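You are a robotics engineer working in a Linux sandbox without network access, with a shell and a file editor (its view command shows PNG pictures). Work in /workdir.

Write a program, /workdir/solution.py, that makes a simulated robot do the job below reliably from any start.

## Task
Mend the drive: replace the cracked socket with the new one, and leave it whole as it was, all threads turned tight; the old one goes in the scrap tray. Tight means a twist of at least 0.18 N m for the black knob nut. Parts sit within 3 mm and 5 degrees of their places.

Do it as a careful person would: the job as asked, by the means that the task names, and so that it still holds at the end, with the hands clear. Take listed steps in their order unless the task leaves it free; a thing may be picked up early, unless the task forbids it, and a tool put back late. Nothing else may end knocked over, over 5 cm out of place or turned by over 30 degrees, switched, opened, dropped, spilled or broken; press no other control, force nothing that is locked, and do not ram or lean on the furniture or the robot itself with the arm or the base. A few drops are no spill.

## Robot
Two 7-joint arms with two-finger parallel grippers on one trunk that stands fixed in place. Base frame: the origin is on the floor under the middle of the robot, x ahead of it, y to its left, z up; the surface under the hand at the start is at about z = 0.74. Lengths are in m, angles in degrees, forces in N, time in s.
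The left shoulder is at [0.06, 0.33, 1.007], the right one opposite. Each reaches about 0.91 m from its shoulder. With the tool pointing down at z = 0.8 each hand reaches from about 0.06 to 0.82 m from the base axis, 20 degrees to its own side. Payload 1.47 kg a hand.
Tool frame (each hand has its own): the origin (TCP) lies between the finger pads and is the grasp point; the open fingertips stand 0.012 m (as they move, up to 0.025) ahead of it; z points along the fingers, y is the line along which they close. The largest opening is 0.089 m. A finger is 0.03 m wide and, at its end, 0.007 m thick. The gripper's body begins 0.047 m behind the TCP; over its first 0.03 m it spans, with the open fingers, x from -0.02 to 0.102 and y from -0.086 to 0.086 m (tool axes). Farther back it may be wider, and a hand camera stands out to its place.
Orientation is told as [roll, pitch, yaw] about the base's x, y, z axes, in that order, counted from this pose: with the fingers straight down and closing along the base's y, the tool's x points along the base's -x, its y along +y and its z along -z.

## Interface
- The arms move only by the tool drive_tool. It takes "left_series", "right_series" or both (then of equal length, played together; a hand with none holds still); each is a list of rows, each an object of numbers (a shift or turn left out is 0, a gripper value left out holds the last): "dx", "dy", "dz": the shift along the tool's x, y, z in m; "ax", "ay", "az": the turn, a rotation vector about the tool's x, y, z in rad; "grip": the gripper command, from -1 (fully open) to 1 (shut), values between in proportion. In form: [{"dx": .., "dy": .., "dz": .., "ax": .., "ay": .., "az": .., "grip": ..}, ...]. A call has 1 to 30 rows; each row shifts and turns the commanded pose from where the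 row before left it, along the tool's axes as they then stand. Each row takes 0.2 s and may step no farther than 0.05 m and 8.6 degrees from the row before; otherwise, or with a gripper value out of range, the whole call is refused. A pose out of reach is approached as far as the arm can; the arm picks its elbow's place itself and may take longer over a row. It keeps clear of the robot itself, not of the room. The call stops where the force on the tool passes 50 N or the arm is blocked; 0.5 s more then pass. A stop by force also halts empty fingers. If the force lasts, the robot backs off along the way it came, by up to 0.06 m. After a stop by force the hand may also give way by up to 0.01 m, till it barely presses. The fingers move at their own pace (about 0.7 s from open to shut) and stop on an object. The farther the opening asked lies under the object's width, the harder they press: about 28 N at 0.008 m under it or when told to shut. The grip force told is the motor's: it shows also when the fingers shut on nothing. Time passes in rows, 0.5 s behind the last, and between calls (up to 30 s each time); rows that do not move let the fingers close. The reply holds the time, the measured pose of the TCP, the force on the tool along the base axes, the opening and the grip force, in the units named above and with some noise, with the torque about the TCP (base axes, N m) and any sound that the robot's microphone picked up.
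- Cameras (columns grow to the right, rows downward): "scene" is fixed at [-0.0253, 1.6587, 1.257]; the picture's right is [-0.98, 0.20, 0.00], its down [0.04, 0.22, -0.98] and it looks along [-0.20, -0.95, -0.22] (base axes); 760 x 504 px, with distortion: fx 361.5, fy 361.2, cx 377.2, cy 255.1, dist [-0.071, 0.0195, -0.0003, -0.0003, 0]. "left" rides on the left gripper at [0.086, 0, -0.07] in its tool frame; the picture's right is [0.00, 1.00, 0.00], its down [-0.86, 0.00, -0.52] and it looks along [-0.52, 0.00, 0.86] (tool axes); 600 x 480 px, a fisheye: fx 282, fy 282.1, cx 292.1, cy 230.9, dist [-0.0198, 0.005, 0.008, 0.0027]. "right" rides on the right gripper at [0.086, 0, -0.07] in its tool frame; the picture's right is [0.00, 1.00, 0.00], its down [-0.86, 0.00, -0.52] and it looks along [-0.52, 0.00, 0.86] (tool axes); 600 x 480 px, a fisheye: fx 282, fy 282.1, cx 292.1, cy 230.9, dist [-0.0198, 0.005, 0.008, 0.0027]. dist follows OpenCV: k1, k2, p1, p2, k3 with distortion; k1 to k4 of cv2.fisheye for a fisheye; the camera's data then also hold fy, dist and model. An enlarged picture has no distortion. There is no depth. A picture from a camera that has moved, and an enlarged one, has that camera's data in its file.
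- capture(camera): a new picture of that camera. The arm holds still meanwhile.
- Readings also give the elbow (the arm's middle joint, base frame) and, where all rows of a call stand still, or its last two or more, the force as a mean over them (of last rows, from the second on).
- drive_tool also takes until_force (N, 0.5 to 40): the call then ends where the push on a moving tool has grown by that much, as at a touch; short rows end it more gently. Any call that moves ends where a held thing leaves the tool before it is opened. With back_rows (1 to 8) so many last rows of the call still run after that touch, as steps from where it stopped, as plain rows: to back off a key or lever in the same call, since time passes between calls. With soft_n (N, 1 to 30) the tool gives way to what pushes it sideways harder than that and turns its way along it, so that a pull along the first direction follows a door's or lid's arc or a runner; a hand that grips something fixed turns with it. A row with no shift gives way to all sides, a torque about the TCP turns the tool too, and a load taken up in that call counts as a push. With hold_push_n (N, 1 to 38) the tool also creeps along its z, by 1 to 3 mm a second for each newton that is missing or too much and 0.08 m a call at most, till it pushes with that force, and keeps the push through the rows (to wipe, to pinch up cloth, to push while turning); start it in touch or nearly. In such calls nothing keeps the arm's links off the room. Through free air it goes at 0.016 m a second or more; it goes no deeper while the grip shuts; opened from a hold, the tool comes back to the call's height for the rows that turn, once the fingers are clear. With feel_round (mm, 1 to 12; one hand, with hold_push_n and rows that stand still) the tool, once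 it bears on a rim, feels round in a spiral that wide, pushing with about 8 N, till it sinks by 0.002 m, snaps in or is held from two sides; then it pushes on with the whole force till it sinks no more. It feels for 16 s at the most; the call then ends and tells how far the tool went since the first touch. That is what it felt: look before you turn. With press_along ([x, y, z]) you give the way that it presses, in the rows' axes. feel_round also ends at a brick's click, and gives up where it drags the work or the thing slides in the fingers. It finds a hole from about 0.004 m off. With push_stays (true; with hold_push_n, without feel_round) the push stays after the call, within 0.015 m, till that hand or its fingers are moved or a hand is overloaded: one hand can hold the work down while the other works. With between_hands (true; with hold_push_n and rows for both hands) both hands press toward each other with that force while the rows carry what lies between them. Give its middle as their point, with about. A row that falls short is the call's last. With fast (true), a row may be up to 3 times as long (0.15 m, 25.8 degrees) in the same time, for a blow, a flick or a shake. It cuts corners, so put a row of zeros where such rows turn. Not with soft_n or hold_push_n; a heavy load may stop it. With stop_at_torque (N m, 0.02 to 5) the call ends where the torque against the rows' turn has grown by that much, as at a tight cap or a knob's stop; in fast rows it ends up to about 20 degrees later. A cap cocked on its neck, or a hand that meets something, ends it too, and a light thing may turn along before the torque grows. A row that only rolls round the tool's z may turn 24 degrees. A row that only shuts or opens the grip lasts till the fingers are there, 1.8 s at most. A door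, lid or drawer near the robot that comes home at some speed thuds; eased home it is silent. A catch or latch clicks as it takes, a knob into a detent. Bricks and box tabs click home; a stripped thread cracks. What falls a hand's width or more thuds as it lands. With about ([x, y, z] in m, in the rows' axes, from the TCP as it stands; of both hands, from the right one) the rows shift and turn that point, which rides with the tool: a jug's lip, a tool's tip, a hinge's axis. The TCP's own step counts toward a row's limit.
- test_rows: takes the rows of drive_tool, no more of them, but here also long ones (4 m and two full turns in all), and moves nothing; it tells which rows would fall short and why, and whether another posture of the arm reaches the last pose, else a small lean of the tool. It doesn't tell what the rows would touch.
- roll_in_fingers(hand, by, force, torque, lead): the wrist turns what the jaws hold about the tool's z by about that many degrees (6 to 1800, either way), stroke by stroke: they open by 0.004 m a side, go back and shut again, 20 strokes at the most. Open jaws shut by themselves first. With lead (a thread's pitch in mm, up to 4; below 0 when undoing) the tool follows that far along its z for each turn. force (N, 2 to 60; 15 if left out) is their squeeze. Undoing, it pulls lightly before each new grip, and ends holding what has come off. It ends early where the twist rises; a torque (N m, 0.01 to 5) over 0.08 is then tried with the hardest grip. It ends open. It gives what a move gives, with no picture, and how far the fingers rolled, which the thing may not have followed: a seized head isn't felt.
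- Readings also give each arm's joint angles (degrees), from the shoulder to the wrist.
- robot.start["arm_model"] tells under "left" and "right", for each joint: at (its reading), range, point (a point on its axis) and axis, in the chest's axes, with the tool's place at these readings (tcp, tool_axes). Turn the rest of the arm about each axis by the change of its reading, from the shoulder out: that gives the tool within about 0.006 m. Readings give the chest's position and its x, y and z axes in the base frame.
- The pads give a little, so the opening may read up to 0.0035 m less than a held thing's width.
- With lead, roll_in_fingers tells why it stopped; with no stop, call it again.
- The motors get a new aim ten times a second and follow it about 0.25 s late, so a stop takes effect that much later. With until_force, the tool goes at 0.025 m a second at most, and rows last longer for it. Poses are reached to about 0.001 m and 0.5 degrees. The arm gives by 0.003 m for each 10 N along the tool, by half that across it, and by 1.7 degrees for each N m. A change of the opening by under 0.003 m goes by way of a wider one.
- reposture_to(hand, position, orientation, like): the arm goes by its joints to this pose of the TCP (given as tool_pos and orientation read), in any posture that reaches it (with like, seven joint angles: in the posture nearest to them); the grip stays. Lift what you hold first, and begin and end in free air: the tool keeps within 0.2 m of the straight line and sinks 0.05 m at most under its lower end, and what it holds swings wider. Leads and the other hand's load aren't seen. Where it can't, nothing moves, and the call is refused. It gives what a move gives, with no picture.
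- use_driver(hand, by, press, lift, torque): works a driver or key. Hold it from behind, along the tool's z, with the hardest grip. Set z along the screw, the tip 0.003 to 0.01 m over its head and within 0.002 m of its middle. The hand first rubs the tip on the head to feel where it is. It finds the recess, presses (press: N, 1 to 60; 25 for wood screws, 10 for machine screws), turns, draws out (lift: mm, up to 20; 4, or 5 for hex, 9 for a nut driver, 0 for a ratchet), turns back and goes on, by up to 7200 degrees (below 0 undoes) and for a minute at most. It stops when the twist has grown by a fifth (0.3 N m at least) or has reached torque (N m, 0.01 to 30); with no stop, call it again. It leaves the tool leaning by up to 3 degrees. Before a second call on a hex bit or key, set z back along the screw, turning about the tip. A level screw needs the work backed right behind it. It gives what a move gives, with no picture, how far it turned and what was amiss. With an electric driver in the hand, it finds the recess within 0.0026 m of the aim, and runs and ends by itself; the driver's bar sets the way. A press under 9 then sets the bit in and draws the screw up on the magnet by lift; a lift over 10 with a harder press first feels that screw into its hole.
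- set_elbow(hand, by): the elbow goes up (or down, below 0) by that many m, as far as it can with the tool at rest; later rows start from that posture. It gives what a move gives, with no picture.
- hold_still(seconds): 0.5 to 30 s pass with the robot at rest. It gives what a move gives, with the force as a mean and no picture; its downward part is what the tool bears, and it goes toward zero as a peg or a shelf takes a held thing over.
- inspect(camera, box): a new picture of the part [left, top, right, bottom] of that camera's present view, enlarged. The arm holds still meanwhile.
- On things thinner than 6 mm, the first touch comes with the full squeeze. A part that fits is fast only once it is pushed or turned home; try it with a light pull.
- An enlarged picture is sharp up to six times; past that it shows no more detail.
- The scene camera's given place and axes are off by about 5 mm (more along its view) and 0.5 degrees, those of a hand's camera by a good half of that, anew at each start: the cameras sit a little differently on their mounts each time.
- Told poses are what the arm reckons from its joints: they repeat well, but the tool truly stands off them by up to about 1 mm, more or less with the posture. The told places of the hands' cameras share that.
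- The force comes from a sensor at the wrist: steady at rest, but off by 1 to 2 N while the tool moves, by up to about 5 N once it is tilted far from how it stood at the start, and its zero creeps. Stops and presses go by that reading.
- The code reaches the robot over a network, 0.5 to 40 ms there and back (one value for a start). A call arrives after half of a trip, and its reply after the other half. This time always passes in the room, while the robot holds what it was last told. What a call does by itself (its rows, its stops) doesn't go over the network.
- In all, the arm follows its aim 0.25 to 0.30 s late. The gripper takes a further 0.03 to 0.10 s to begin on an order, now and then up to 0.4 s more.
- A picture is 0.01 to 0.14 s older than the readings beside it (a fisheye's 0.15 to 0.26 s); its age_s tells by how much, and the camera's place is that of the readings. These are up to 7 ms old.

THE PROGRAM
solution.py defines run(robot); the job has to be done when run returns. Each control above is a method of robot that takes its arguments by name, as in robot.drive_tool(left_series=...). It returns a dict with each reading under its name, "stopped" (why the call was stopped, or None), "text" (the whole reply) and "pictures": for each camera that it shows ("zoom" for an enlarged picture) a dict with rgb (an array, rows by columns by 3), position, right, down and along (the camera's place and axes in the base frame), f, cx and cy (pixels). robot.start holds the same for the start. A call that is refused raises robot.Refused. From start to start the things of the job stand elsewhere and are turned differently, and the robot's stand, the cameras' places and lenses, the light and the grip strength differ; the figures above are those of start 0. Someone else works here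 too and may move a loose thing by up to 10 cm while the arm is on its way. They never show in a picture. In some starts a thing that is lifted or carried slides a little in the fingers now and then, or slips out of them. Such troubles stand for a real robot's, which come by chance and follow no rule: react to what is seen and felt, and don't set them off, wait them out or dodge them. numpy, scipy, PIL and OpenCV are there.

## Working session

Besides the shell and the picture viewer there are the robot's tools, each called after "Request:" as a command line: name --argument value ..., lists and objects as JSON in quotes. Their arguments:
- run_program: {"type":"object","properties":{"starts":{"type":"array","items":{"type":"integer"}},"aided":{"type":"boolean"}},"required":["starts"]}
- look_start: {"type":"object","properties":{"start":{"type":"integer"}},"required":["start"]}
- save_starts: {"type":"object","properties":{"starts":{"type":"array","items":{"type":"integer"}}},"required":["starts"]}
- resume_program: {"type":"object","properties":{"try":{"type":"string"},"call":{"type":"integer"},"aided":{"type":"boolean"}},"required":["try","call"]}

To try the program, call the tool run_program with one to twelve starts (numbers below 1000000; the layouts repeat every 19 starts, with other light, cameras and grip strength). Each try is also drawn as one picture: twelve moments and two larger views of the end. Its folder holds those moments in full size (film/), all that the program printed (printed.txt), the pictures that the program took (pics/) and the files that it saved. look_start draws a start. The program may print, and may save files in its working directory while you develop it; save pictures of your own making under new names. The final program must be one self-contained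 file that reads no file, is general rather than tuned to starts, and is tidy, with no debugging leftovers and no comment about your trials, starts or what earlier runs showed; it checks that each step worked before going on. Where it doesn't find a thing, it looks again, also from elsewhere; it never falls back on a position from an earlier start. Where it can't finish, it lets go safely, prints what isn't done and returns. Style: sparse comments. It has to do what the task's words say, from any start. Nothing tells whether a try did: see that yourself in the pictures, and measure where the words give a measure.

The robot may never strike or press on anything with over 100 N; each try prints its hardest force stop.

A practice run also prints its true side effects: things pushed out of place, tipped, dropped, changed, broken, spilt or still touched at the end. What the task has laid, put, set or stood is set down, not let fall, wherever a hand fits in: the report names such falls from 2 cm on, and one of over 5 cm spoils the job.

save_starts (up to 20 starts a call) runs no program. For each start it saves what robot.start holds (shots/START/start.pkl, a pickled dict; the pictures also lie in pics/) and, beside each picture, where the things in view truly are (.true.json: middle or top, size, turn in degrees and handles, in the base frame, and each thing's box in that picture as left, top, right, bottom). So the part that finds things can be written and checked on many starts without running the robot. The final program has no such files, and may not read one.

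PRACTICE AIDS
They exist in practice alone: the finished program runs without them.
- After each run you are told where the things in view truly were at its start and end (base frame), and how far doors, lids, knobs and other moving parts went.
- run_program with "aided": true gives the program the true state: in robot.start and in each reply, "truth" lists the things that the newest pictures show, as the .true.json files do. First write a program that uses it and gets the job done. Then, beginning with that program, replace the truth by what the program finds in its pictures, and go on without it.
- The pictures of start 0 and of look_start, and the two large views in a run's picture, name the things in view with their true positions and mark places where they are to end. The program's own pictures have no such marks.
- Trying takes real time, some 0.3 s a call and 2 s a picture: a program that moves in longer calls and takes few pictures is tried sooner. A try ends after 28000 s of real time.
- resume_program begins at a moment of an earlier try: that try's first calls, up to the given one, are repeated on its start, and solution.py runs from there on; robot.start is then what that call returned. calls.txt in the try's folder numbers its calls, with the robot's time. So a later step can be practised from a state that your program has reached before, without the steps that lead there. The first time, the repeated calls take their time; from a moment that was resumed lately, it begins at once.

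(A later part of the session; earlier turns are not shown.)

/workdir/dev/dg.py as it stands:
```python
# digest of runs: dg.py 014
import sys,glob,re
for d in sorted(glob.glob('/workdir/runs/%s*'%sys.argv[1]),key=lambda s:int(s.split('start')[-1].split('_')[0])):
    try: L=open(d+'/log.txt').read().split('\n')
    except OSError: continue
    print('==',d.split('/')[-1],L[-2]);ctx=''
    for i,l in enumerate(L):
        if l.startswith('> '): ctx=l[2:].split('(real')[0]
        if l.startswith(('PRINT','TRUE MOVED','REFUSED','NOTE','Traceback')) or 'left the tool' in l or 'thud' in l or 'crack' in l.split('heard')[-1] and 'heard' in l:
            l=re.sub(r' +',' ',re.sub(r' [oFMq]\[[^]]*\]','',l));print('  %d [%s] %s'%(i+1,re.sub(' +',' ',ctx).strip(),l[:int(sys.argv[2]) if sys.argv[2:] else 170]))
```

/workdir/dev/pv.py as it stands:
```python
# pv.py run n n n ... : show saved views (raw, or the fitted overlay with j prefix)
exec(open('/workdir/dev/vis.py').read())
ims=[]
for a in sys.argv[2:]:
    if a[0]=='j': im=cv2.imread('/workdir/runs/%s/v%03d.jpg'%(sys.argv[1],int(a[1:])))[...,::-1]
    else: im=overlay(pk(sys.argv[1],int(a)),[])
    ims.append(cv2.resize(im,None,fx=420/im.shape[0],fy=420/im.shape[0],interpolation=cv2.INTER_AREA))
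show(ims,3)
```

View /tmp/m.png

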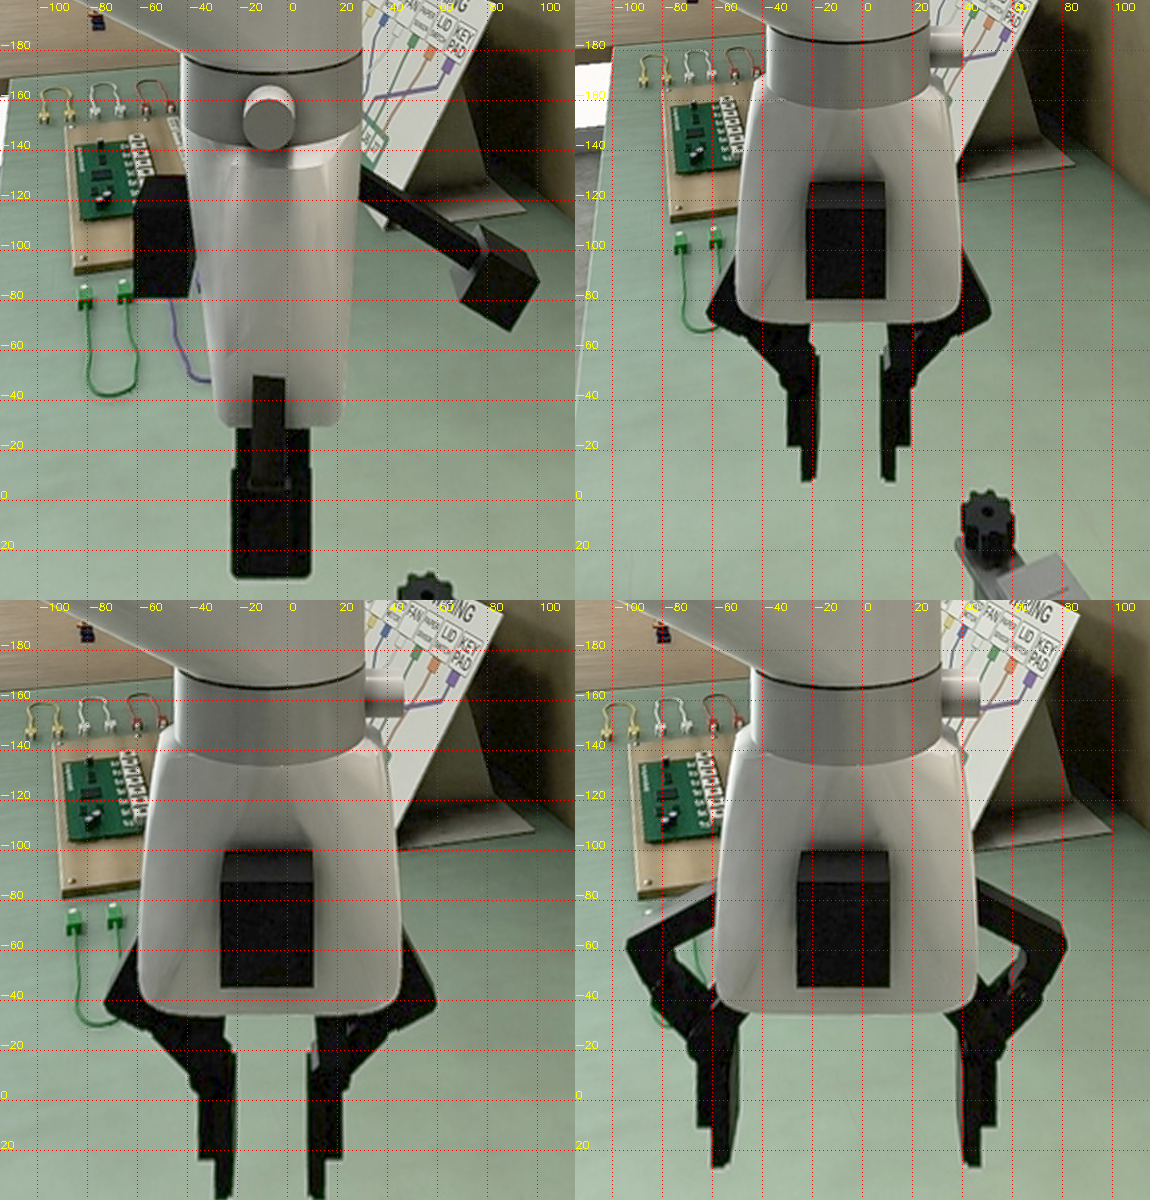

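```bash
cd /workdir && python3 dev/dg.py 022_start124 220 | sed -n '14,60p' | grep -v "no way there" | cut -c1-220; python3 dev/dg.py 022_start126 200
```

```text
  1000 [drag keeper] TRUE MOVED keeper block [528. 423. 750. -64. 0.] [521. 417. 750. -64. 0.]
  1002 [drag keeper]  c380 drive l t701 n4 p[524.7 418.7 790.7] w4.0 stopped in row 3 (left hand): the held thing left the tool 
  1003 [drag keeper] PRINT keeper: the left hand was stopped in row 3 (left hand): the held thing left the tool; the commanded pose is now the measured one
  1025 [recover] NOTE located True keeper [521.26 415.91 741.69] y-63.8 t1.4 m0.97 {[0.521, 0.417, 0.75] y-64.0 t0 z[0.74, 0.76]} loc073
  1034 [pick left keeper lean 0 w68] PRINT keeper: the fingers met something on the way to it
  1055 [recover] NOTE located True keeper [461.98 400.3 741.52] y-67.2 t0.8 m0.96 {[0.461, 0.401, 0.75] y-67.0 t0 z[0.74, 0.76]} loc080
  1190 [pick left motor lean 0 w52] PRINT motor: the motor is not where it was
  1212 [recover] NOTE located True motor [618.15 390.2 764.95] y-62.3 t88.1 m0.64 {[0.683, 0.384, 0.776] y-80.0 t88 z[0.721, 0.832]} loc093
  1301 [park left] PRINT motor: the left hand was stopped in row 5 (left hand): the arm was blocked; the commanded pose is now the measured one
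  1323 [recover] NOTE located True motor [656.2 596.27 741.24] y11.2 t0.2 m0.77 {[0.672, 0.585, 0.804] y11.0 t0 z[0.74, 0.868]} loc103
  1497 [install left spring pack]  c552 drive l t1011 n9 p[484.2 209. 915.1] w20.9 heard: thud stops so far: 1
  1499 [install left spring pack] NOTE forced drop spring pack row 5 from z148 D [-28. -85. 147.]
  1500 [install left spring pack] PRINT spring pack: it slipped out of the fingers
  1541 [recover] NOTE located True spring pack [512.53 235.11 753.34] y-86.1 t1.5 m0.75 {[0.512, 0.235, 0.759] y-86.0 t0 z[0.752, 0.766]} loc124
  1820 [install left guard] NOTE forced drop guard row 12 from z158 D [ -0. 1. 158.]
  1821 [install left guard] PRINT guard: it slipped out of the fingers
  1842 [recover] NOTE located True guard [572.41 240.13 858.01] y-68.3 t1.2 m0.85 {[0.572, 0.241, 0.872] y-69.0 t1 z[0.857, 0.887]} loc148
  2018 [install left second knob nut] NOTE forced drop second knob nut row 7 from z68 D [224. -65. 70.]
  2019 [install left second knob nut] PRINT second knob nut: it slipped out of the fingers
  2046 [recover] NOTE located True second knob nut [516.22 11.6 762.98] y20.3 t94.3 m0.57 {[0.533, 0.384, 0.75] y37.0 t0 z[0.74, 0.76]} {[0.526, 0.011, 0.758] y91.0 t90 z[0.737, 0.78]} loc163
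  2058 [pick left second knob nut lean 3 w29] TRUE MOVED cracked socket [ 560. -28. 756. -135. 0.] [ 561. -28. 769. -135. 1.]
  2059 [pick left second knob nut lean 3 w29] TRUE MOVED scrap tray [ 560. -28. 752. -180. 0.] [ 560. -28. 766. -180. 1.]
  2096 [park left] TRUE MOVED cracked socket [ 560. -28. 769. -135. 1.] [ 561. -29. 951. -135. 1.]
  2097 [park left] TRUE MOVED scrap tray [ 560. -28. 765. -180. 1.] [ 560. -28. 948. -180. 1.]
  2099 [park left] TRUE MOVED cracked socket [ 561. -29. 951. -135. 1.] [ 471. -266. 969. -116. 77.]
  2100 [park left] TRUE MOVED scrap tray [ 560. -28. 948. -180. 1.] [ 481. -238. 1000. 177. 77.]
  2136 [park left] TRUE MOVED cracked socket [ 471. -266. 969. -116. 77.] [ 472. -267. 836. -116. 77.]
  2137 [park left] TRUE MOVED scrap tray [ 481. -238. 1000. 177. 77.] [ 482. -239. 867. 178. 77.]
  2139 [park left] TRUE MOVED cracked socket [ 472. -267. 836. -116. 77.] [ 473. -268. 781. -116. 77.]
  2140 [park left] TRUE MOVED scrap tray [ 482. -239. 867. 178. 77.] [ 483. -240. 811. -179. 77.]
  2142 [park left] PRINT second knob nut: something is in the way where it is to be put down
  2144 [recover] TRUE MOVED cracked socket [ 473. -268. 781. -116. 77.] [ 473. -267. 794. -116. 77.]
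  2145 [recover] TRUE MOVED scrap tray [ 483. -240. 811. -179. 77.] [ 483. -239. 825. 179. 77.]
  2148 [park left] TRUE MOVED cracked socket [ 473. -267. 794. -116. 77.] [ 472. -267. 970. -116. 77.]
  2149 [park left] TRUE MOVED scrap tray [ 483. -239. 825. 179. 77.] [ 482. -239. 1001. 179. 77.]
  2154 [recover] TRUE MOVED cracked socket [ 472. -267. 970. -116. 77.] [ 473. -267. 985. -116. 77.]
  2155 [recover] TRUE MOVED scrap tray [ 482. -239. 1001. 179. 77.] [ 483. -239. 1016. 179. 77.]
  2161 [recover] TRUE MOVED cracked socket [ 473. -267. 985. -116. 77.] [ 473. -267. 1001. -116. 77.]
  2162 [recover] TRUE MOVED scrap tray [ 483. -239. 1016. 179. 77.] [ 483. -239. 1031. 179. 77.]
  2168 [recover] TRUE MOVED cracked socket [ 473. -267. 1001. -116. 77.] [ 473. -266. 1015. -116. 77.]
  2169 [recover] TRUE MOVED scrap tray [ 483. -239. 1031. 179. 77.] [ 483. -238. 1046. 179. 77.]
== 022_start126 END real 1456
  360 [park left]  c172 drive l t323 n12 p[484.4 262.3 820.4] w45.2 heard: thud
  362 [park left] NOTE forced drop guard row 8 from z45 D [ -74. -130. 46.]
  363 [park left] PRINT guard: it slipped out of the fingers
  386 [recover] NOTE located True guard [490.78 251.44 740.11] y-125.1 t0.9 m0.86 {[0.49, 0.252, 0.754] y-125.0 t0 z[0.74, 0.769]} loc023
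  749 [scrap right cracked socket] PRINT cracked socket: the scrap tray is not where it was
  1316 [install left spring pack] NOTE forced drop spring pack row 9 from z140 D [ 42. 16. 139.]
  1317 [install left spring pack] PRINT spring pack: it slipped out of the fingers
  1340 [recover] NOTE located True spring pack [609.76 55.74 741.56] y-70.3 t0.5 m0.81 {[0.609, 0.057, 0.747] y110.0 t90 z[0.74, 0.754]} loc081
  1828 [install left first knob nut]  c529 drive l t938 n15 p[611.2 220.2 931.1] w38.0 heard: thud
  1830 [install left first knob nut] NOTE forced drop first knob nut row 12 from z157 D [-106. 0. 157.]
  1831 [install left first knob nut] PRINT first knob nut: it slipped out of the fingers
  1854 [recover] NOTE located True first knob nut [655.27 303.27 741.53] y43.4 t0.9 m0.72 {[0.655, 0.304, 0.75] y-139.0 t0 z[0.74, 0.76]} {[0.5, 0.043, 0.873] y47.0 t0 z[0.863, 0.883]} loc111
  2041 [screw_down first knob nut] PRINT The drive is mended.
```

```bash
cd /workdir && p(){ sed -n "$2,$3p" runs/$1/log.txt | grep -v "^     true" | cut -c1-300 | sed -E 's/ +/ /g; s/ M\[[^]]*\]//'; }; p 022_start124 1212 1305 | grep -v "^ fit.*motor m"; p 022_start124 2046 2062; python3 dev/pv.py 022_start124 161 162 163 j164 j165 j166
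```

```text
NOTE located True motor [618.15 390.2 764.95] y-62.3 t88.1 m0.64 {[0.683, 0.384, 0.776] y-80.0 t88 z[0.721, 0.832]} loc093
> pick left motor lean 2 w48 (real 1113)
 c481 drive l t879 n3 p[671.4 382.2 980.7] o[ 0.2 0. 71.6] F[0.2 0.1 0.3] w74.9 q[ -10 29 7 76 -4 76 -111] 
 c482 repos l t882 n0 p[677.2 402.8 980.4] o[ 1.6 0.1 -170.8] F[0.1 0. 0. ] w74.9 q[-7 30 0 73 2 76 1] 
 c483 drive l t884 n5 p[676. 402.2 854.8] o[ 2.1 0. -170.3] F[ 0.1 0.1 -0.1] w74.9 q[-7 35 0 86 3 58 1] 
 c484 drive l t885 n1 p[676.2 402.2 855.2] o[ 2.1 0. -170.3] F[ 0.21 0.04 -0.07] w65.9 q[-7 35 0 86 3 58 1] 
 c486 drive l t889 n15 {'until_force': 5.0} p[676.9 400.6 786.1] o[ 1.1 0.1 -170.6] F[0.1 0.5 0. ] w65.9 q[-6 41 -1 89 2 50 1] 
 c488 drive l t891 n1 p[677.1 400.6 786.4] o[ 1.1 0.2 -170.6] F[0.14 0.12 0.26] w47.9 q[-6 41 -1 89 2 50 1] 
 c489 drive l t892 n5 {'until_force': 15} p[676.7 400.8 800.6] o[ 1.1 0.1 -170.6] F[ 0.2 0. -5. ] w47.9 q[-6 40 -1 89 2 52 1] 
> park left (real 1131)
 c491 drive l t896 n6 p[676.7 400.3 981. ] o[ 1.1 0.2 -170.6] F[ 0.1 0.4 -4.3] w47.9 q[-6 30 -1 74 2 76 2] 
 c492 repos l t899 n0 p[654.5 587.3 980.1] o[ -0.3 77.7 -96.6] F[ 0.7 -0.2 -4.5] w47.5 q[ 7 31 -13 98 -82 70 127] 
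 c494 drive l t907 n30 {'until_force': 5.0} p[653.1 586.5 845.8] o[ 0.1 77.7 -98.2] F[ 0.1 -0.2 -4.9] w47.5 q[ 6 45 -13 98 -86 66 141] 
 c495 drive l t909 n8 {'until_force': 5.0} p[653.3 586.4 813.8] o[ 0. 77.6 -98.3] F[ 0.3 -0.4 -4.6] w47.5 q[ 6 50 -13 96 -86 66 144] 
 c496 drive l t911 n5 {'until_force': 3} p[653. 586.8 808.1] o[ 0. 77.7 -98.3] F[ 0.1 -0.3 -3.5] w47.5 q[ 6 50 -13 95 -86 65 144] stopped in row 5 (left hand): TOUCH 
 c497 drive l t912 n1 p[653.1 586.9 808.3] o[ 0.1 77.7 -98.2] F[ 0.21 -0.38 -0.58] w66.2 q[ 6 50 -13 95 -86 65 144] 
 c498 drive l t913 n6 p[646.2 549.8 820.1] o[ 1.2 77.6 -96.6] F[ 0. -0.3 0.2] w66.2 q[ 9 48 -12 98 -83 69 144] stopped in row 5 (left hand): the arm was blocked the left wrist leant on something, up to 22 N stops so far: 1
PRINT motor: the left hand was stopped in row 5 (left hand): the arm was blocked; the commanded pose is now the measured one
> recover (real 1149)
 c499 drive l t915 n4 p[642.1 522.9 828.4] o[ 2.4 77.7 -95.3] F[ 0.2 -0.4 -0.1] w66.2 q[ 12 46 -11 99 -81 72 144] the left wrist leant on something, up to 12 N stops so far: 1
 c500 drive l t916 n5 p[642.1 521.4 978.9] o[ 0.8 78. -97.1] F[ 0.3 -0.3 0.7] w66.2 q[ 14 28 -12 103 -80 74 129] the left wrist leant on something, up to 6 N stops so far: 1
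 c501 drive l t917 n1 p[642.1 521.3 978.7] o[ 0.7 78. -97.2] F[ 0.35 -0.24 0.34] w75.2 q[ 14 28 -12 103 -80 74 129] stops so far: 1
NOTE located True second knob nut [516.22 11.6 762.98] y20.3 t94.3 m0.57 {[0.533, 0.384, 0.75] y37.0 t0 z[0.74, 0.76]} {[0.526, 0.011, 0.758] y91.0 t90 z[0.737, 0.78]} loc163
> pick left second knob nut lean 3 w29 (real 1625)
 c747 drive l t1344 n3 p[511. 3.4 980.5] o[-0.1 -0.1 30.9] F[ 0.4 -0.6 0.3] w74.9 q[ 28 16 9 94 -3 70 -111] stops so far: 1
 c748 repos l t1347 n0 p[530. 15.6 980.3] o[ 2.5 0. -179.4] F[ 0.6 -0.4 0. ] w74.9 q[34 17 -2 94 3 68 32] stops so far: 1
 c749 drive l t1349 n5 p[530.3 16.3 851.8] o[ 3. 0. -178.9] F[ 0.8 -0.6 0.6] w74.9 q[ 34 24 -1 105 4 49 32] stops so far: 1
 c750 drive l t1350 n1 p[530.3 16.2 851.8] o[ 3. 0. -178.9] F[ 0.65 -0.6 0.2 ] w38.2 q[ 34 24 -1 105 4 49 32] stops so far: 1
 fit [164] second knob nut m0.60 [516.59 11.12 763.23] y21.3 t93.4 d[ 0.37 -0.48 0.24 1.31 -0.91 -0.45] | 
 c752 drive l t1354 n15 {'until_force': 5.0} p[530.3 11.7 782.6] o[ 1.5 0.9 -180. ] F[ 0.7 -0.6 -0.1] w38.2 q[ 35 32 -1 106 2 40 32] stops so far: 1
 fit [165] second knob nut m0.66 [516.39 10.75 763.24] y21.0 t93.4 d[-0.21 -0.37 0.01 -0.03 -0.01 -0.24] | 
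 c754 drive l t1360 n1 p[530.4 11.6 782.9] o[ 1.6 1. -180. ] F[ 0.74 -0.51 0.38] w31.7 q[ 35 31 -1 106 2 40 32] stops so far: 1
TRUE MOVED cracked socket [ 560. -28. 756. -135. 0.] [ 561. -28. 769. -135. 1.]
TRUE MOVED scrap tray [ 560. -28. 752. -180. 0.] [ 560. -28. 766. -180. 1.]
 c755 drive l t1361 n5 {'until_force': 15} p[530.7 11.2 797.5] o[ 1.4 0.9 -180. ] F[ 0.5 -0.6 -1.6] w31.7 q[ 35 30 -1 106 2 42 33] stops so far: 1
 fit [166] second knob nut m0.66 [-14.17 0.44 19.63] r[-101.6 66.9 79.1] d[ 0.18 0.14 0.19 0.01 -0.11 0.16] | 
```

View /tmp/m.png

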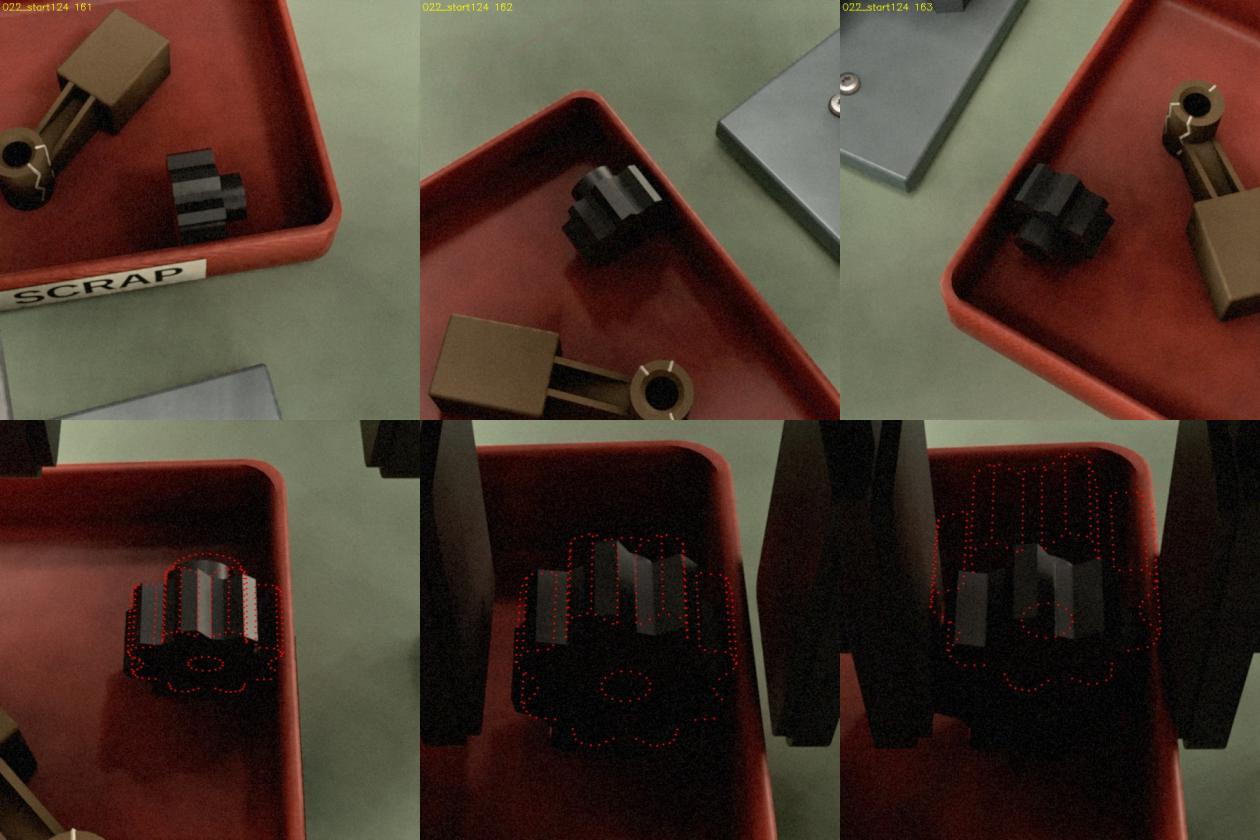

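```bash
cd /workdir && p(){ sed -n "$2,$3p" runs/$1/log.txt | grep -v "^     true" | cut -c1-300 | sed -E 's/ +/ /g; s/ M\[[^]]*\]//'; }; p 022_start120 1280 1330 | grep -v "^ fit.*keeper m"; p 022_start120 1540 1580 | grep -v "^ fit.*motor m"; cat src/e_find.py | sed -n 95,247p
```

```text
 c417 drive l t764 n7 {'until_force': 5.0} p[695.4 51.4 887.8] o[ 0.2 18.3 -176.1] F[ 0.9 -0.7 -0.1] w22.3 q[ 41 39 -20 84 5 44 28] 
> push_home left (real 1033)
 c419 drive l t769 n13 {'until_force': 8} p[694.4 51.4 868.5] o[ -0.1 18.6 -176.2] F[-1. 0.3 4.1] w22.3 q[ 41 40 -20 85 5 41 28] 
 c420 drive l t771 n10 {'until_force': 12} p[694.8 51.3 868.3] o[ -0.1 18.8 -176.3] F[-4.2 2.5 13.4] w22.1 q[ 41 40 -20 85 5 41 28] 
 c421 drive l t773 n1 p[694.7 51.4 868.3] o[ -0.1 18.7 -176.2] F[ 0.45 -0.28 0.3 ] w40.1 q[ 41 40 -20 85 5 41 28] 
 c422 drive l t775 n6 p[671.9 49.6 923.5] o[ -0.1 18.6 -176.2] F[ 0.6 -1. 0. ] w40.1 q[ 44 32 -22 88 2 46 30] 
PRINT keeper: the left hand fell short of its aim
> recover (real 1041)
 c423 drive l t776 n4 p[662.2 48.9 952.6] o[ -0.1 18.7 -176.2] F[ 0.5 -0.8 0. ] w40.1 q[ 45 29 -22 88 1 49 30] 
 c424 drive l t777 n2 p[661.8 48.4 979.6] o[ -0.1 18.7 -176.2] F[ 0.5 -1. -0.1] w40.1 q[ 45 28 -22 85 1 52 30] 
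> pick left keeper lean 0 w22 (real 1043)
 c425 repos l t779 n0 p[675. 51.2 980.4] o[ -0.2 0.2 -177.3] F[ 0. -0.9 0. ] w40.1 q[25 48 -1 44 1 88 27] 
 c426 drive l t780 n3 p[678.6 49.7 938.1] o[ -0.1 -0.3 -177.3] F[ 0. -0.7 0.5] w40.1 q[25 48 -1 51 1 81 27] 
 c427 drive l t781 n1 p[678.6 49.8 938. ] o[ -0.1 -0.3 -177.3] F[ 0.3 -0.69 0.35] w40.1 q[25 48 -1 51 1 81 27] 
 c458 drive l t832 n2 p[674.5 140.5 879. ] o[ 0. 0. 92.7] F[ 0. -0.5 -4.6] w54.0 q[ 20 39 -3 77 2 65 -71] 
> push_home left (real 1104)
 c459 drive l t835 n12 {'until_force': 8} p[674.4 140.1 861.6] o[-0.1 -0.5 92.7] F[-1.1 -0.1 2.7] w54.0 q[ 20 40 -3 78 2 62 -71] 
 c460 drive l t838 n10 {'until_force': 12} p[674.7 140.3 861.4] o[-0.1 -0.4 92.7] F[-4.9 1.3 13.3] w54.0 q[ 20 40 -3 78 2 63 -71] 
 c461 drive l t839 n1 p[674.8 140.4 861.6] o[-0.1 -0.4 92.8] F[ 0.04 -0.66 -0.1 ] w69.6 q[ 20 40 -3 78 2 62 -71] 
 c462 drive l t841 n6 p[674.4 140.3 919.3] o[-0.1 -0.3 92.8] F[ 0.1 -0.3 0.4] w69.6 q[ 19 37 -3 73 2 70 -71] 
PRINT motor: the left hand fell short of its aim
> recover (real 1112)
 c463 drive l t842 n4 p[673.9 139.8 949. ] o[-0.1 -0.4 92.8] F[ 0.3 -0.4 0.3] w69.6 q[ 19 36 -3 69 1 75 -71] 
 c464 drive l t843 n2 p[673.6 139.7 980.2] o[-0.1 -0.3 92.8] F[ 0.2 -0.6 0.5] w69.6 q[ 19 36 -3 64 1 80 -71] 
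> pick left motor lean 0 w52 (real 1113)
 c465 repos l t844 n0 p[674.5 139.8 979.9] o[-0.2 0.1 93.2] F[-0.1 -0.7 0.6] w69.6 q[ 17 36 1 64 0 79 -69] 
 c466 drive l t846 n4 p[674. 141.3 932.8] o[ 0. 0. 92.8] F[ 0.1 -0.6 0.2] w69.6 q[ 16 37 1 71 -1 72 -70] 
        fit(views, {body: spread((5, 5, 1.5), (0.3, 0.3, 8))}, others, (2 * step, step, 1.0))
        if body.match >= least:
            results.append((body.match + 0.5 * colour, body.match, body.T))
    _, body.match, body.T = max(results, key=lambda result: result[0], default=(0, 0.0, before))
    return bool(results)


class Evidence:
    """A view laid out on a level plane: where its colours speak for a body being there, and how its edges run."""

    def __init__(self, view, body, others, bench, centre, radius):
        self.eye, self.centre, self.blur = view.camera[:3, 3], centre, None
        self.cell = max(radius / 220, MM / view.scale(centre))
        self.half = int(radius / self.cell)
        steps = np.arange(-self.half, self.half + 1) * self.cell
        plane = centre + np.dstack([*np.meshgrid(steps, steps), np.zeros((len(steps), len(steps)))])
        pixels = view.project(plane)
        labels, heights = self.backdrop(view, others, bench, plane.reshape(-1, 3))
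        shown, odds = view.covers(pixels).ravel() & (heights < self.eye[2] - 0.08), -np.inf
        for tinted in (sample(view.tints[tint], pixels).ravel() for tint in body.tints):
            # A colour counts for little over something that has much of it anyway.
            usual = np.bincount(labels, tinted * shown) / (np.bincount(labels, shown) + 1e-6)
            usual = np.where(labels == 0, 0.8, np.clip(usual, 0.2, 0.8)[labels])
            odds = np.maximum(odds, tinted * np.log(0.8 / usual) + (1 - tinted) * np.log(0.2 / (1 - usual)))
        tone = cv2.GaussianBlur(view.tone, (0, 0), 0.4 * self.cell / MM * view.scale(centre))
        maps = np.c_[grain_of(sample(tone, pixels)).reshape(-1, 2), odds] * shown[:, None]
        self.maps = np.c_[maps, heights].reshape(len(steps), len(steps), 4).astype(np.float32)

    def backdrop(self, view, others, bench, points):
        """What each ray meets (0 something unknown, 1 the bare bench, then each solid), and at what height."""
        rays = points - self.eye
        nearest = (BENCH - self.eye[2]) / rays[:, 2]
        labels = bench.bare[bench.cells(self.eye + rays * nearest[:, None])].astype(int)
        for shape, T in [(view.hand, view.tool)] + [(body.shape, body.T) for body in others]:
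            eye, local = apply(inv(T), self.eye), apply(inv(T), points)
            for label, solid in enumerate(shape.solids, labels.max() + 2):
                reach = solid.entry(eye, local)
                labels[reach < nearest], nearest = label, np.minimum(nearest, reach)
        return labels, self.eye[2] + rays[:, 2] * nearest

    def read(self, points, blur):
        """Grain and odds at these points; nothing where they are hidden."""
        if blur != self.blur:
            sigma = max(0.6, blur / self.cell)
            blurred = cv2.GaussianBlur(self.maps, (0, 0), sigma)[..., :3] * np.float32([sigma, sigma, 1]) ** 0.5
            self.blur, self.blurred = blur, np.dstack([blurred, self.maps[..., 3]])
        rays, offset = points - np.float32(self.eye), np.float32((self.eye - self.centre) / self.cell)
        spots = offset[:2] + self.half - offset[2] * rays[..., :2] / np.minimum(rays[..., 2:], -0.01)
        values = sample(self.blurred, spots)
        return values[..., :3] * (points[..., 2:] + np.float32(1.5 * blur) > values[..., 3:])


class Search:
    """Looks for a body in any attitude, by breeding poses until they fit several views."""

    def __init__(self, views, body, others, bench, centre, radius):
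        self.views, self.body, self.others, self.shape = views, body, others, body.shape
        self.random, self.coarse = np.random.default_rng(0), max(0.002, body.shape.radius / 12)
        self.pivot = self.shape.filling.mean(0)
        self.hull = self.shape.corners[ConvexHull(self.shape.corners).vertices] - self.pivot
        span = 1.3 * radius + 1.5 * self.shape.radius + 0.02
        self.evidence = [Evidence(view, body, others, bench, centre, span) for view in views]
        self.ranked = self.breed(*self.first_guesses(self.seeds(bench, centre, radius)))

    def seeds(self, bench, centre, radius):
        """Places, on the bench or on things, that have the body's colour in the views."""
        spots = centre + self.random.uniform(-radius, radius, (200000, 3))
        cells = bench.cells(spots)
        spots[:, 2] = self.random.uniform(BENCH + 0.005, bench.skyline(self.others)[cells] + self.shape.radius / 3)
        spots = spots[(bench.heights[cells] == 0) & (bench.edge[cells] > 0) & (abs(spots[:, 2] - centre[2]) < radius)]
        spots = np.vstack([centre, spots])
        odds = sum(np.maximum(0, view.read(spots, self.coarse / 2)[:, 2]) for view in self.evidence)
        odds -= 2 * np.linalg.norm(spots - centre, axis=1)
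        seeds = []
        for _ in range(40):
            seeds.append(spots[odds.argmax()])
            odds[np.linalg.norm(spots - seeds[-1], axis=1) < 2.5 * self.coarse] = -np.inf
        return np.array(seeds)

    def first_guesses(self, seeds):
        turns = [turn(UP, yaw) @ rest for rest in self.body.rests() for yaw in range(0, 360, 5)]
        turns = np.tile([*turns, *Rotation.random(600, self.random).as_matrix()], (len(seeds), 1, 1))
        anchors = self.random.choice(self.shape.filling - self.pivot, len(turns))
        anchors *= self.random.choice([0, 0.7, 1], (len(turns), 1))
        return turns, seeds.repeat(len(turns) // len(seeds), 0) - (turns @ anchors[..., None])[..., 0]

    def rate(self, turns, places, blur, count):
        """How well these poses of the pivot fit the views, by the colour inside and by so many edge samples."""
        shape, some = self.shape, np.linspace(0, len(self.shape.points) - 1, count).astype(int)
        places[:, 2] = np.maximum(places[:, 2], BENCH - 0.002 - (turns[:, 2] @ self.hull.T).min(1))
        points = shape.points[some] - self.pivot
        inside, edges, tangents = ((vectors @ turns.transpose(0, 2, 1) + origins).astype(np.float32) for vectors, origins in
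                                   ((shape.filling - self.pivot, places[:, None]), (points, places[:, None]), (shape.tangents[some], 0)))
        scores = 0
        for view in self.evidence:
            eyes, rays = ((view.eye - places)[:, None] @ turns)[:, 0], edges - np.float32(view.eye)
            first, second = (eyes @ side[some].T > (points * side[some]).sum(1) for side in (shape.first, shape.second))
            shown = np.where(shape.crease[some], first | second, first != second)
            x, y = (tangents[..., k] - rays[..., k] * tangents[..., 2] / np.minimum(rays[..., 2], -0.01) for k in (0, 1))
            fits = agreement(view.read(edges, blur), x, y) / np.maximum(x * x + y * y, 0.7)
            scores += view.read(inside, blur)[..., 2].mean(1) + 5 * (fits * shown).sum(1) / (shown.sum(1) + 0.1 * count)
        return scores / len(self.evidence)

    def afloat(self, T):
        lowest = apply(T, self.shape.corners)[:, 2].min() - BENCH
        return min([lowest] + [gap(self.shape, T, other.shape, other.T) for other in self.others])

    def breed(self, turns, places):
        """Improve the best unlike poses on ever sharper pictures. Gives (score, pose) pairs, best first."""
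        levers = np.sqrt(self.shape.filling.var(0).sum() - self.shape.filling.var(0))
        scores = np.concatenate([self.rate(turns[k:k + 3000], places[k:k + 3000], self.coarse, 100)
                                 for k in range(0, len(turns), 3000)])
        for blur, keep in zip(np.geomspace(self.coarse, 0.6 * MM, 6), (200, 120, 60, 30, 16, 10)):
            best, brood = [], min(3000 // keep, 100)
            for _ in range(keep):
                best.append(scores.argmax())
                near = np.linalg.norm(places - places[best[-1]], axis=1) < 2 * blur + 0.002
                scores[near & ((turns * turns[best[-1]]).sum((1, 2)) > 2.85)] -= 1
            turns, places = turns[best], places[best]
            for step in (2.5, 2, 1.5, 1, 0.7, 0.5):
                chance = self.random.random((keep * brood, 6))
                kicks = self.random.normal(0, step * blur, chance.shape) * (chance < 0.5) / [1, 1, 1, *levers]
                kicks[:, 3:] += self.random.uniform(-np.pi, np.pi, (len(kicks), 3)) * (chance[:, 3:] > 0.94)
                kicks[::brood] = 0
                turns = turns.repeat(brood, 0) @ Rotation.from_rotvec(kicks[:, 3:]).as_matrix()
                places = places.repeat(brood, 0) + kicks[:, :3]
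                scores = self.rate(turns, places, blur, 200)
                best = scores.reshape(keep, brood).argmax(1) + brood * np.arange(keep)
                turns, places, scores = turns[best], places[best], scores[best]
            poses = [pose(place - R @ self.pivot, R) for R, place in zip(turns, places)]
            if keep <= 60:
                scores -= [np.clip(80 * (self.afloat(T) - 0.001 - blur), 0, 0.6) for T in poses]
        return [(scores[k], poses[k]) for k in np.argsort(-scores)]

    def spots(self):
        """Where the body may be, best first."""
        places = [apply(T, self.pivot) for _, T in self.ranked]
        return [place for k, place in enumerate(places)
                if all(np.linalg.norm(place - better) > self.shape.radius for better in places[:k])]

    def settle(self):
        """Put the body at that one of the best poses whose edges fit best. Tells whether they fit well."""
        body, results = self.body, []
        for score, body.T in self.ranked[:5]:
            fit(self.views, {body: spread(3, 5)}, self.others, (2.5, 1.5))
            T, matches = body.T, []
            for view in self.views:
                fit([view], {body: spread(1, 1)}, self.others, (1.5, 1))
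                matches.append(body.match)
                body.T = T
            results.append((np.mean(sorted(matches)[1:]), score, T))
        body.match, score, body.T = max(results, key=lambda result: result[0] + 0.3 * result[1] + 0.04 * result[2][2, 2])
        return body.match > 0.5 and score > 0.9
```

```bash
cd /workdir && grep -E "c(459|460|461|462|463) " runs/022_start120/log.txt | cut -c1-400; grep -nE "^ *(459|460|461|462|463)\b" runs/022_start120/calls.txt | cut -c1-600; grep -A4 "> push_home" runs/022_start126/log.txt runs/018_start10[0-2]/log.txt | cut -c1-250 | sed -E 's/ +/ /g; s/ M\[[^]]*\]//; s/ q\[[^]]*\]//; s/runs.//; s/log.txt//' | head -70
```

```text
   c459 drive l t835 n12 {'until_force': 8} p[674.4 140.1 861.6] o[-0.1 -0.5 92.7] F[-1.1 -0.1  2.7] M[0.03 0.24 0.  ] w54.0 q[ 20  40  -3  78   2  62 -71]  
   c460 drive l t838 n10 {'until_force': 12} p[674.7 140.3 861.4] o[-0.1 -0.4 92.7] F[-4.9  1.3 13.3] M[0.07 0.52 0.02] w54.0 q[ 20  40  -3  78   2  63 -71]  
   c461 drive l t839 n1  p[674.8 140.4 861.6] o[-0.1 -0.4 92.8] F[ 0.04 -0.66 -0.1 ] M[0.12 0.04 0.01] w69.6 q[ 20  40  -3  78   2  62 -71]  
   c462 drive l t841 n6  p[674.4 140.3 919.3] o[-0.1 -0.3 92.8] F[ 0.1 -0.3  0.4] M[0.04 0.02 0.  ] w69.6 q[ 19  37  -3  73   2  70 -71]  
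   c463 drive l t842 n4  p[673.9 139.8 949. ] o[-0.1 -0.4 92.8] F[ 0.3 -0.4  0.3] M[0.06 0.05 0.  ] w69.6 q[ 19  36  -3  69   1  75 -71]  
459:459 835.0 s drive_tool
460:460 837.5 s drive_tool
461:461 839.3 s drive_tool
462:462 841.1 s drive_tool
463:463 842.5 s drive_tool
022_start126/:> push_home right (real 797)
022_start126/- c318 drive r t563 n8 {'until_force': 8} p[540.3 107.1 843.6] o[ 0.7 -0.6 148.3] F[0.1 0.5 1. ] w66.8 stopped in row 8 (right hand): TOUCH 
022_start126/- c319 drive r t565 n10 {'until_force': 12} p[540.3 107.1 843.5] o[ 0.9 -0.4 148.1] F[ 0.2 -0.1 0.7] w66.8 stopped in row 10 (right hand): TOUCH 
022_start126/- c320 drive r t566 n1 p[540.3 107.1 843.4] o[ 0.9 -0.4 148.1] F[ 0.16 -0.07 0.19] w76.8 
022_start126/- c321 drive r t568 n7 p[541.2 107.3 913.6] o[ 0.8 -0.4 148.1] F[ 0. -0.1 -0.2] w76.8 
--
022_start126/:> push_home left (real 831)
022_start126/- c340 drive l t598 n13 {'until_force': 8} p[530.4 91.4 867.8] o[ -0.1 -0.3 148.1] F[0.1 0.3 1. ] w22.0 stopped in row 13 (left hand): TOUCH 
022_start126/- c341 drive l t601 n10 {'until_force': 12} p[530.4 91.4 867.8] o[ -0.1 -0.3 148.1] F[0. 0.4 1. ] w22.0 stopped in row 9 (left hand): TOUCH 
022_start126/- c342 drive l t602 n1 p[530.4 91.5 867.8] o[ -0.1 -0.3 148.1] F[0.25 0.21 0.67] w40.0 
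022_start126/- c343 drive l t603 n6 p[530.7 91. 937.5] o[ -0.1 -0.3 148.1] F[0.2 0.2 0.5] w40.0 
--
022_start126/:> push_home left (real 869)
022_start126/- c360 drive l t633 n12 {'until_force': 8} p[578.3 167.3 861.6] o[ -0.1 0.3 -121.8] F[ 0.4 0. -1.9] w54.0 stopped in row 12 (left hand): TOUCH 
022_start126/- c361 drive l t635 n10 {'until_force': 12} p[578.4 167.3 861.6] o[ -0.1 0.3 -121.8] F[ 0.3 0.2 -1.6] w54.0 stopped in row 9 (left hand): TOUCH 
022_start126/- c362 drive l t636 n1 p[578.4 167.3 861.7] o[ 0. 0.3 -121.8] F[0.31 0.18 0.1 ] w69.6 
022_start126/- c363 drive l t638 n6 p[578.8 166.5 931.3] o[ 0. 0.3 -121.8] F[0.3 0. 0.5] w69.6 
--
022_start126/:> push_home left (real 967)
022_start126/- c417 drive l t727 n11 {'until_force': 8} p[498.8 130.7 885.9] o[ 0.1 -9.2 58.9] F[0.2 0.4 0.9] w11.2 stopped in row 11 (left hand): TOUCH 
022_start126/- c418 drive l t729 n10 {'until_force': 12} p[498.8 130.6 885.9] o[ 0.1 -9.2 58.9] F[0.1 0.2 1.2] w11.2 stopped in row 8 (left hand): TOUCH 
022_start126/- c419 drive l t730 n1 p[498.8 130.6 885.8] o[ 0.1 -9.2 58.9] F[0.23 0.14 0.74] w28.1 
022_start126/- c420 drive l t732 n6 p[492.8 121. 954.6] o[ 0.1 -9.2 58.9] F[0.5 0.1 0.2] w28.1 
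--
022_start126/:> push_home left (real 1002)
022_start126/- c437 drive l t759 n11 {'until_force': 8} p[555.1 130.3 892.2] o[ -0.1 -0.5 -121.7] F[ 0.7 -0.3 1.1] w36.9 stopped in row 11 (left hand): TOUCH 
022_start126/- c438 drive l t762 n10 {'until_force': 12} p[555.2 130.3 892.2] o[ -0.1 -0.4 -121.7] F[0. 0.1 1.5] w36.9 stopped in row 9 (left hand): TOUCH 
022_start126/- c439 drive l t763 n1 p[555.2 130.3 892.2] o[ -0.1 -0.4 -121.7] F[ 0.64 -0.12 0.86] w53.2 
022_start126/- c440 drive l t764 n6 p[555.6 130.4 961.7] o[ -0.1 -0.5 -121.7] F[ 0.7 -0.1 0.4] w53.2 
--
018_start100/:> push_home left (real 890)
018_start100/- c290 drive l t493 n8 {'until_force': 8} p[575.7 -17.7 843.3] o[ 0.5 0. 178.9] F[-1. -0.1 0.7] w67.0 stopped in row 8 (left hand): TOUCH 
018_start100/- c291 drive l t496 n10 {'until_force': 12} p[575.6 -17.7 843. ] o[ 0.9 0. 178.8] F[-0.7 0.2 1.2] w67.0 stopped in row 10 (left hand): TOUCH 
018_start100/- c292 drive l t496 n1 p[575.6 -17.7 842.9] o[ 0.9 0. 178.8] F[-0.59 0.07 0.74] w77.0 
018_start100/- c293 drive l t498 n6 p[576. -16.5 912.6] o[ 0.9 0. 178.7] F[-0.6 -0.4 0.6] w77.0 
--
018_start100/:> push_home left (real 936)
018_start100/- c310 drive l t522 n13 {'until_force': 8} p[574.3 -35.9 867.2] o[ -0.2 0.2 178.8] F[-0.8 -0.2 0.8] w21.8 stopped in row 13 (left hand): TOUCH 
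018_start100/- c311 drive l t524 n10 {'until_force': 12} p[574.3 -36. 867.2] o[ -0.2 0.2 178.8] F[-0.5 -0.4 0.6] w21.8 stopped in row 9 (left hand): TOUCH 
018_start100/- c312 drive l t525 n1 p[574.3 -36. 867.1] o[ -0.2 0.2 178.8] F[-0.6 -0.27 0.71] w40.0 
018_start100/- c313 drive l t527 n6 p[574.4 -36.3 937.2] o[ -0.2 0.2 178.8] F[-0.7 -0.3 0.3] w40.0 
--
018_start100/:> push_home left (real 993)
018_start100/- c330 drive l t557 n12 {'until_force': 8} p[578. 53.8 866.8] o[ 0. 0.8 86.8] F[-0.8 -0.3 -2.3] w54.0 stopped in row 12 (left hand): TOUCH 
018_start100/- c331 drive l t559 n10 {'until_force': 12} p[578.4 53.8 866.8] o[ 0.2 0.8 86.8] F[-0.9 0.2 -1.7] w54.0 stopped in row 10 (left hand): TOUCH 
018_start100/- c332 drive l t560 n1 p[578.4 53.8 866.9] o[ 0.2 0.8 86.8] F[-0.56 0.03 0.14] w70.3 
018_start100/- c333 drive l t562 n7 p[578.7 54.3 936.7] o[ 0.2 0.8 86.8] F[-0.9 -0.1 0.6] w70.3 
--
018_start100/:> push_home left (real 1044)
018_start100/- c351 drive l t585 n12 {'until_force': 8} p[527.8 -13.3 884.9] o[-0.4 0.4 89.3] F[-0.5 -0.5 1. ] w11.1 stopped in row 11 (left hand): TOUCH heard: snap
018_start100/- c352 drive l t588 n10 {'until_force': 12} p[527.8 -13.3 884.9] o[-0.4 0.3 89.3] F[-0.6 -0.2 0.9] w11.1 stopped in row 9 (left hand): TOUCH 
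018_start100/- c353 drive l t589 n1 p[527.7 -14.2 884.8] o[-0.4 0.3 89.3] F[-0.49 -0.03 0.68] w28.1 
018_start100/- c354 drive l t591 n6 p[527.4 -12.7 955.5] o[-0.4 0.3 89.3] F[-0.8 -0.6 0.8] w28.1 
--
018_start100/:> push_home left (real 1095)
018_start100/- c372 drive l t615 n11 {'until_force': 8} p[576.9 12.6 891.2] o[ 0.1 0. 89.2] F[-2.2 -0.7 4.8] w36.6 
018_start100/- c373 drive l t618 n10 {'until_force': 12} p[577.1 12.6 891.2] o[-0.2 0.1 89.1] F[-1.8 -0.3 1.7] w36.6 stopped in row 10 (left hand): TOUCH 
018_start100/- c374 drive l t619 n1 p[577.1 12.6 891.1] o[-0.2 0.1 89.1] F[-0.8 -0.24 0.44] w53.3 
018_start100/- c375 drive l t620 n6 p[577. 12.5 961.5] o[-0.2 0.1 89.1] F[-0.7 0.2 0.3] w53.3 
--
018_start101/:> push_home left (real 1087)
018_start101/- c333 drive l t612 n8 {'until_force': 8} p[678.5 68.6 848.6] o[ 0. 0.2 -176.8] F[-0.3 0.3 -0.8] w66.9 stopped in row 6 (left hand): TOUCH 
018_start101/- c334 drive l t613 n2 {'until_force': 15} p[678.3 68.5 853.5] o[ 0. 0.2 -176.8] F[-0.1 0.1 -0.6] w66.9 
018_start101/- c335 drive l t614 n3 {'until_force': 5.0} p[679.6 69.4 853.5] o[ 0. -0.3 -176.3] F[ 0.1 0.1 -0.7] w66.9 
018_start101/- fit [49] new socket m0.79 [ 0.69 0.14 26.25] r[ 0.2 -0.1 -89.7] d[ 0.53 -0.21 0.19 -0.05 -0.16 -0.01] | dull m0.83 [678.03 98.02 740.52] y-87.0 t0.1 d[ 0.28 0.29 -0.25 0. -0. -0. ] | 
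--
018_start101/:> push_home left (real 1096)
018_start101/- c338 drive l t618 n8 {'until_force': 8} p[678.6 69.2 843.3] o[ 0.5 0.1 -176.9] F[-2.6 1.9 5.4] w66.9 
018_start101/- c339 drive l t620 n10 {'until_force': 12} p[678.5 69.3 843.2] o[ 0.7 0.1 -177. ] F[-0.1 0.2 -0.1] w66.9 stopped in row 10 (left hand): TOUCH 
018_start101/- c340 drive l t621 n1 p[678.8 69.3 842.9] o[ 0.7 0.1 -177. ] F[-0.12 0.35 -0.25] w76.8 
```

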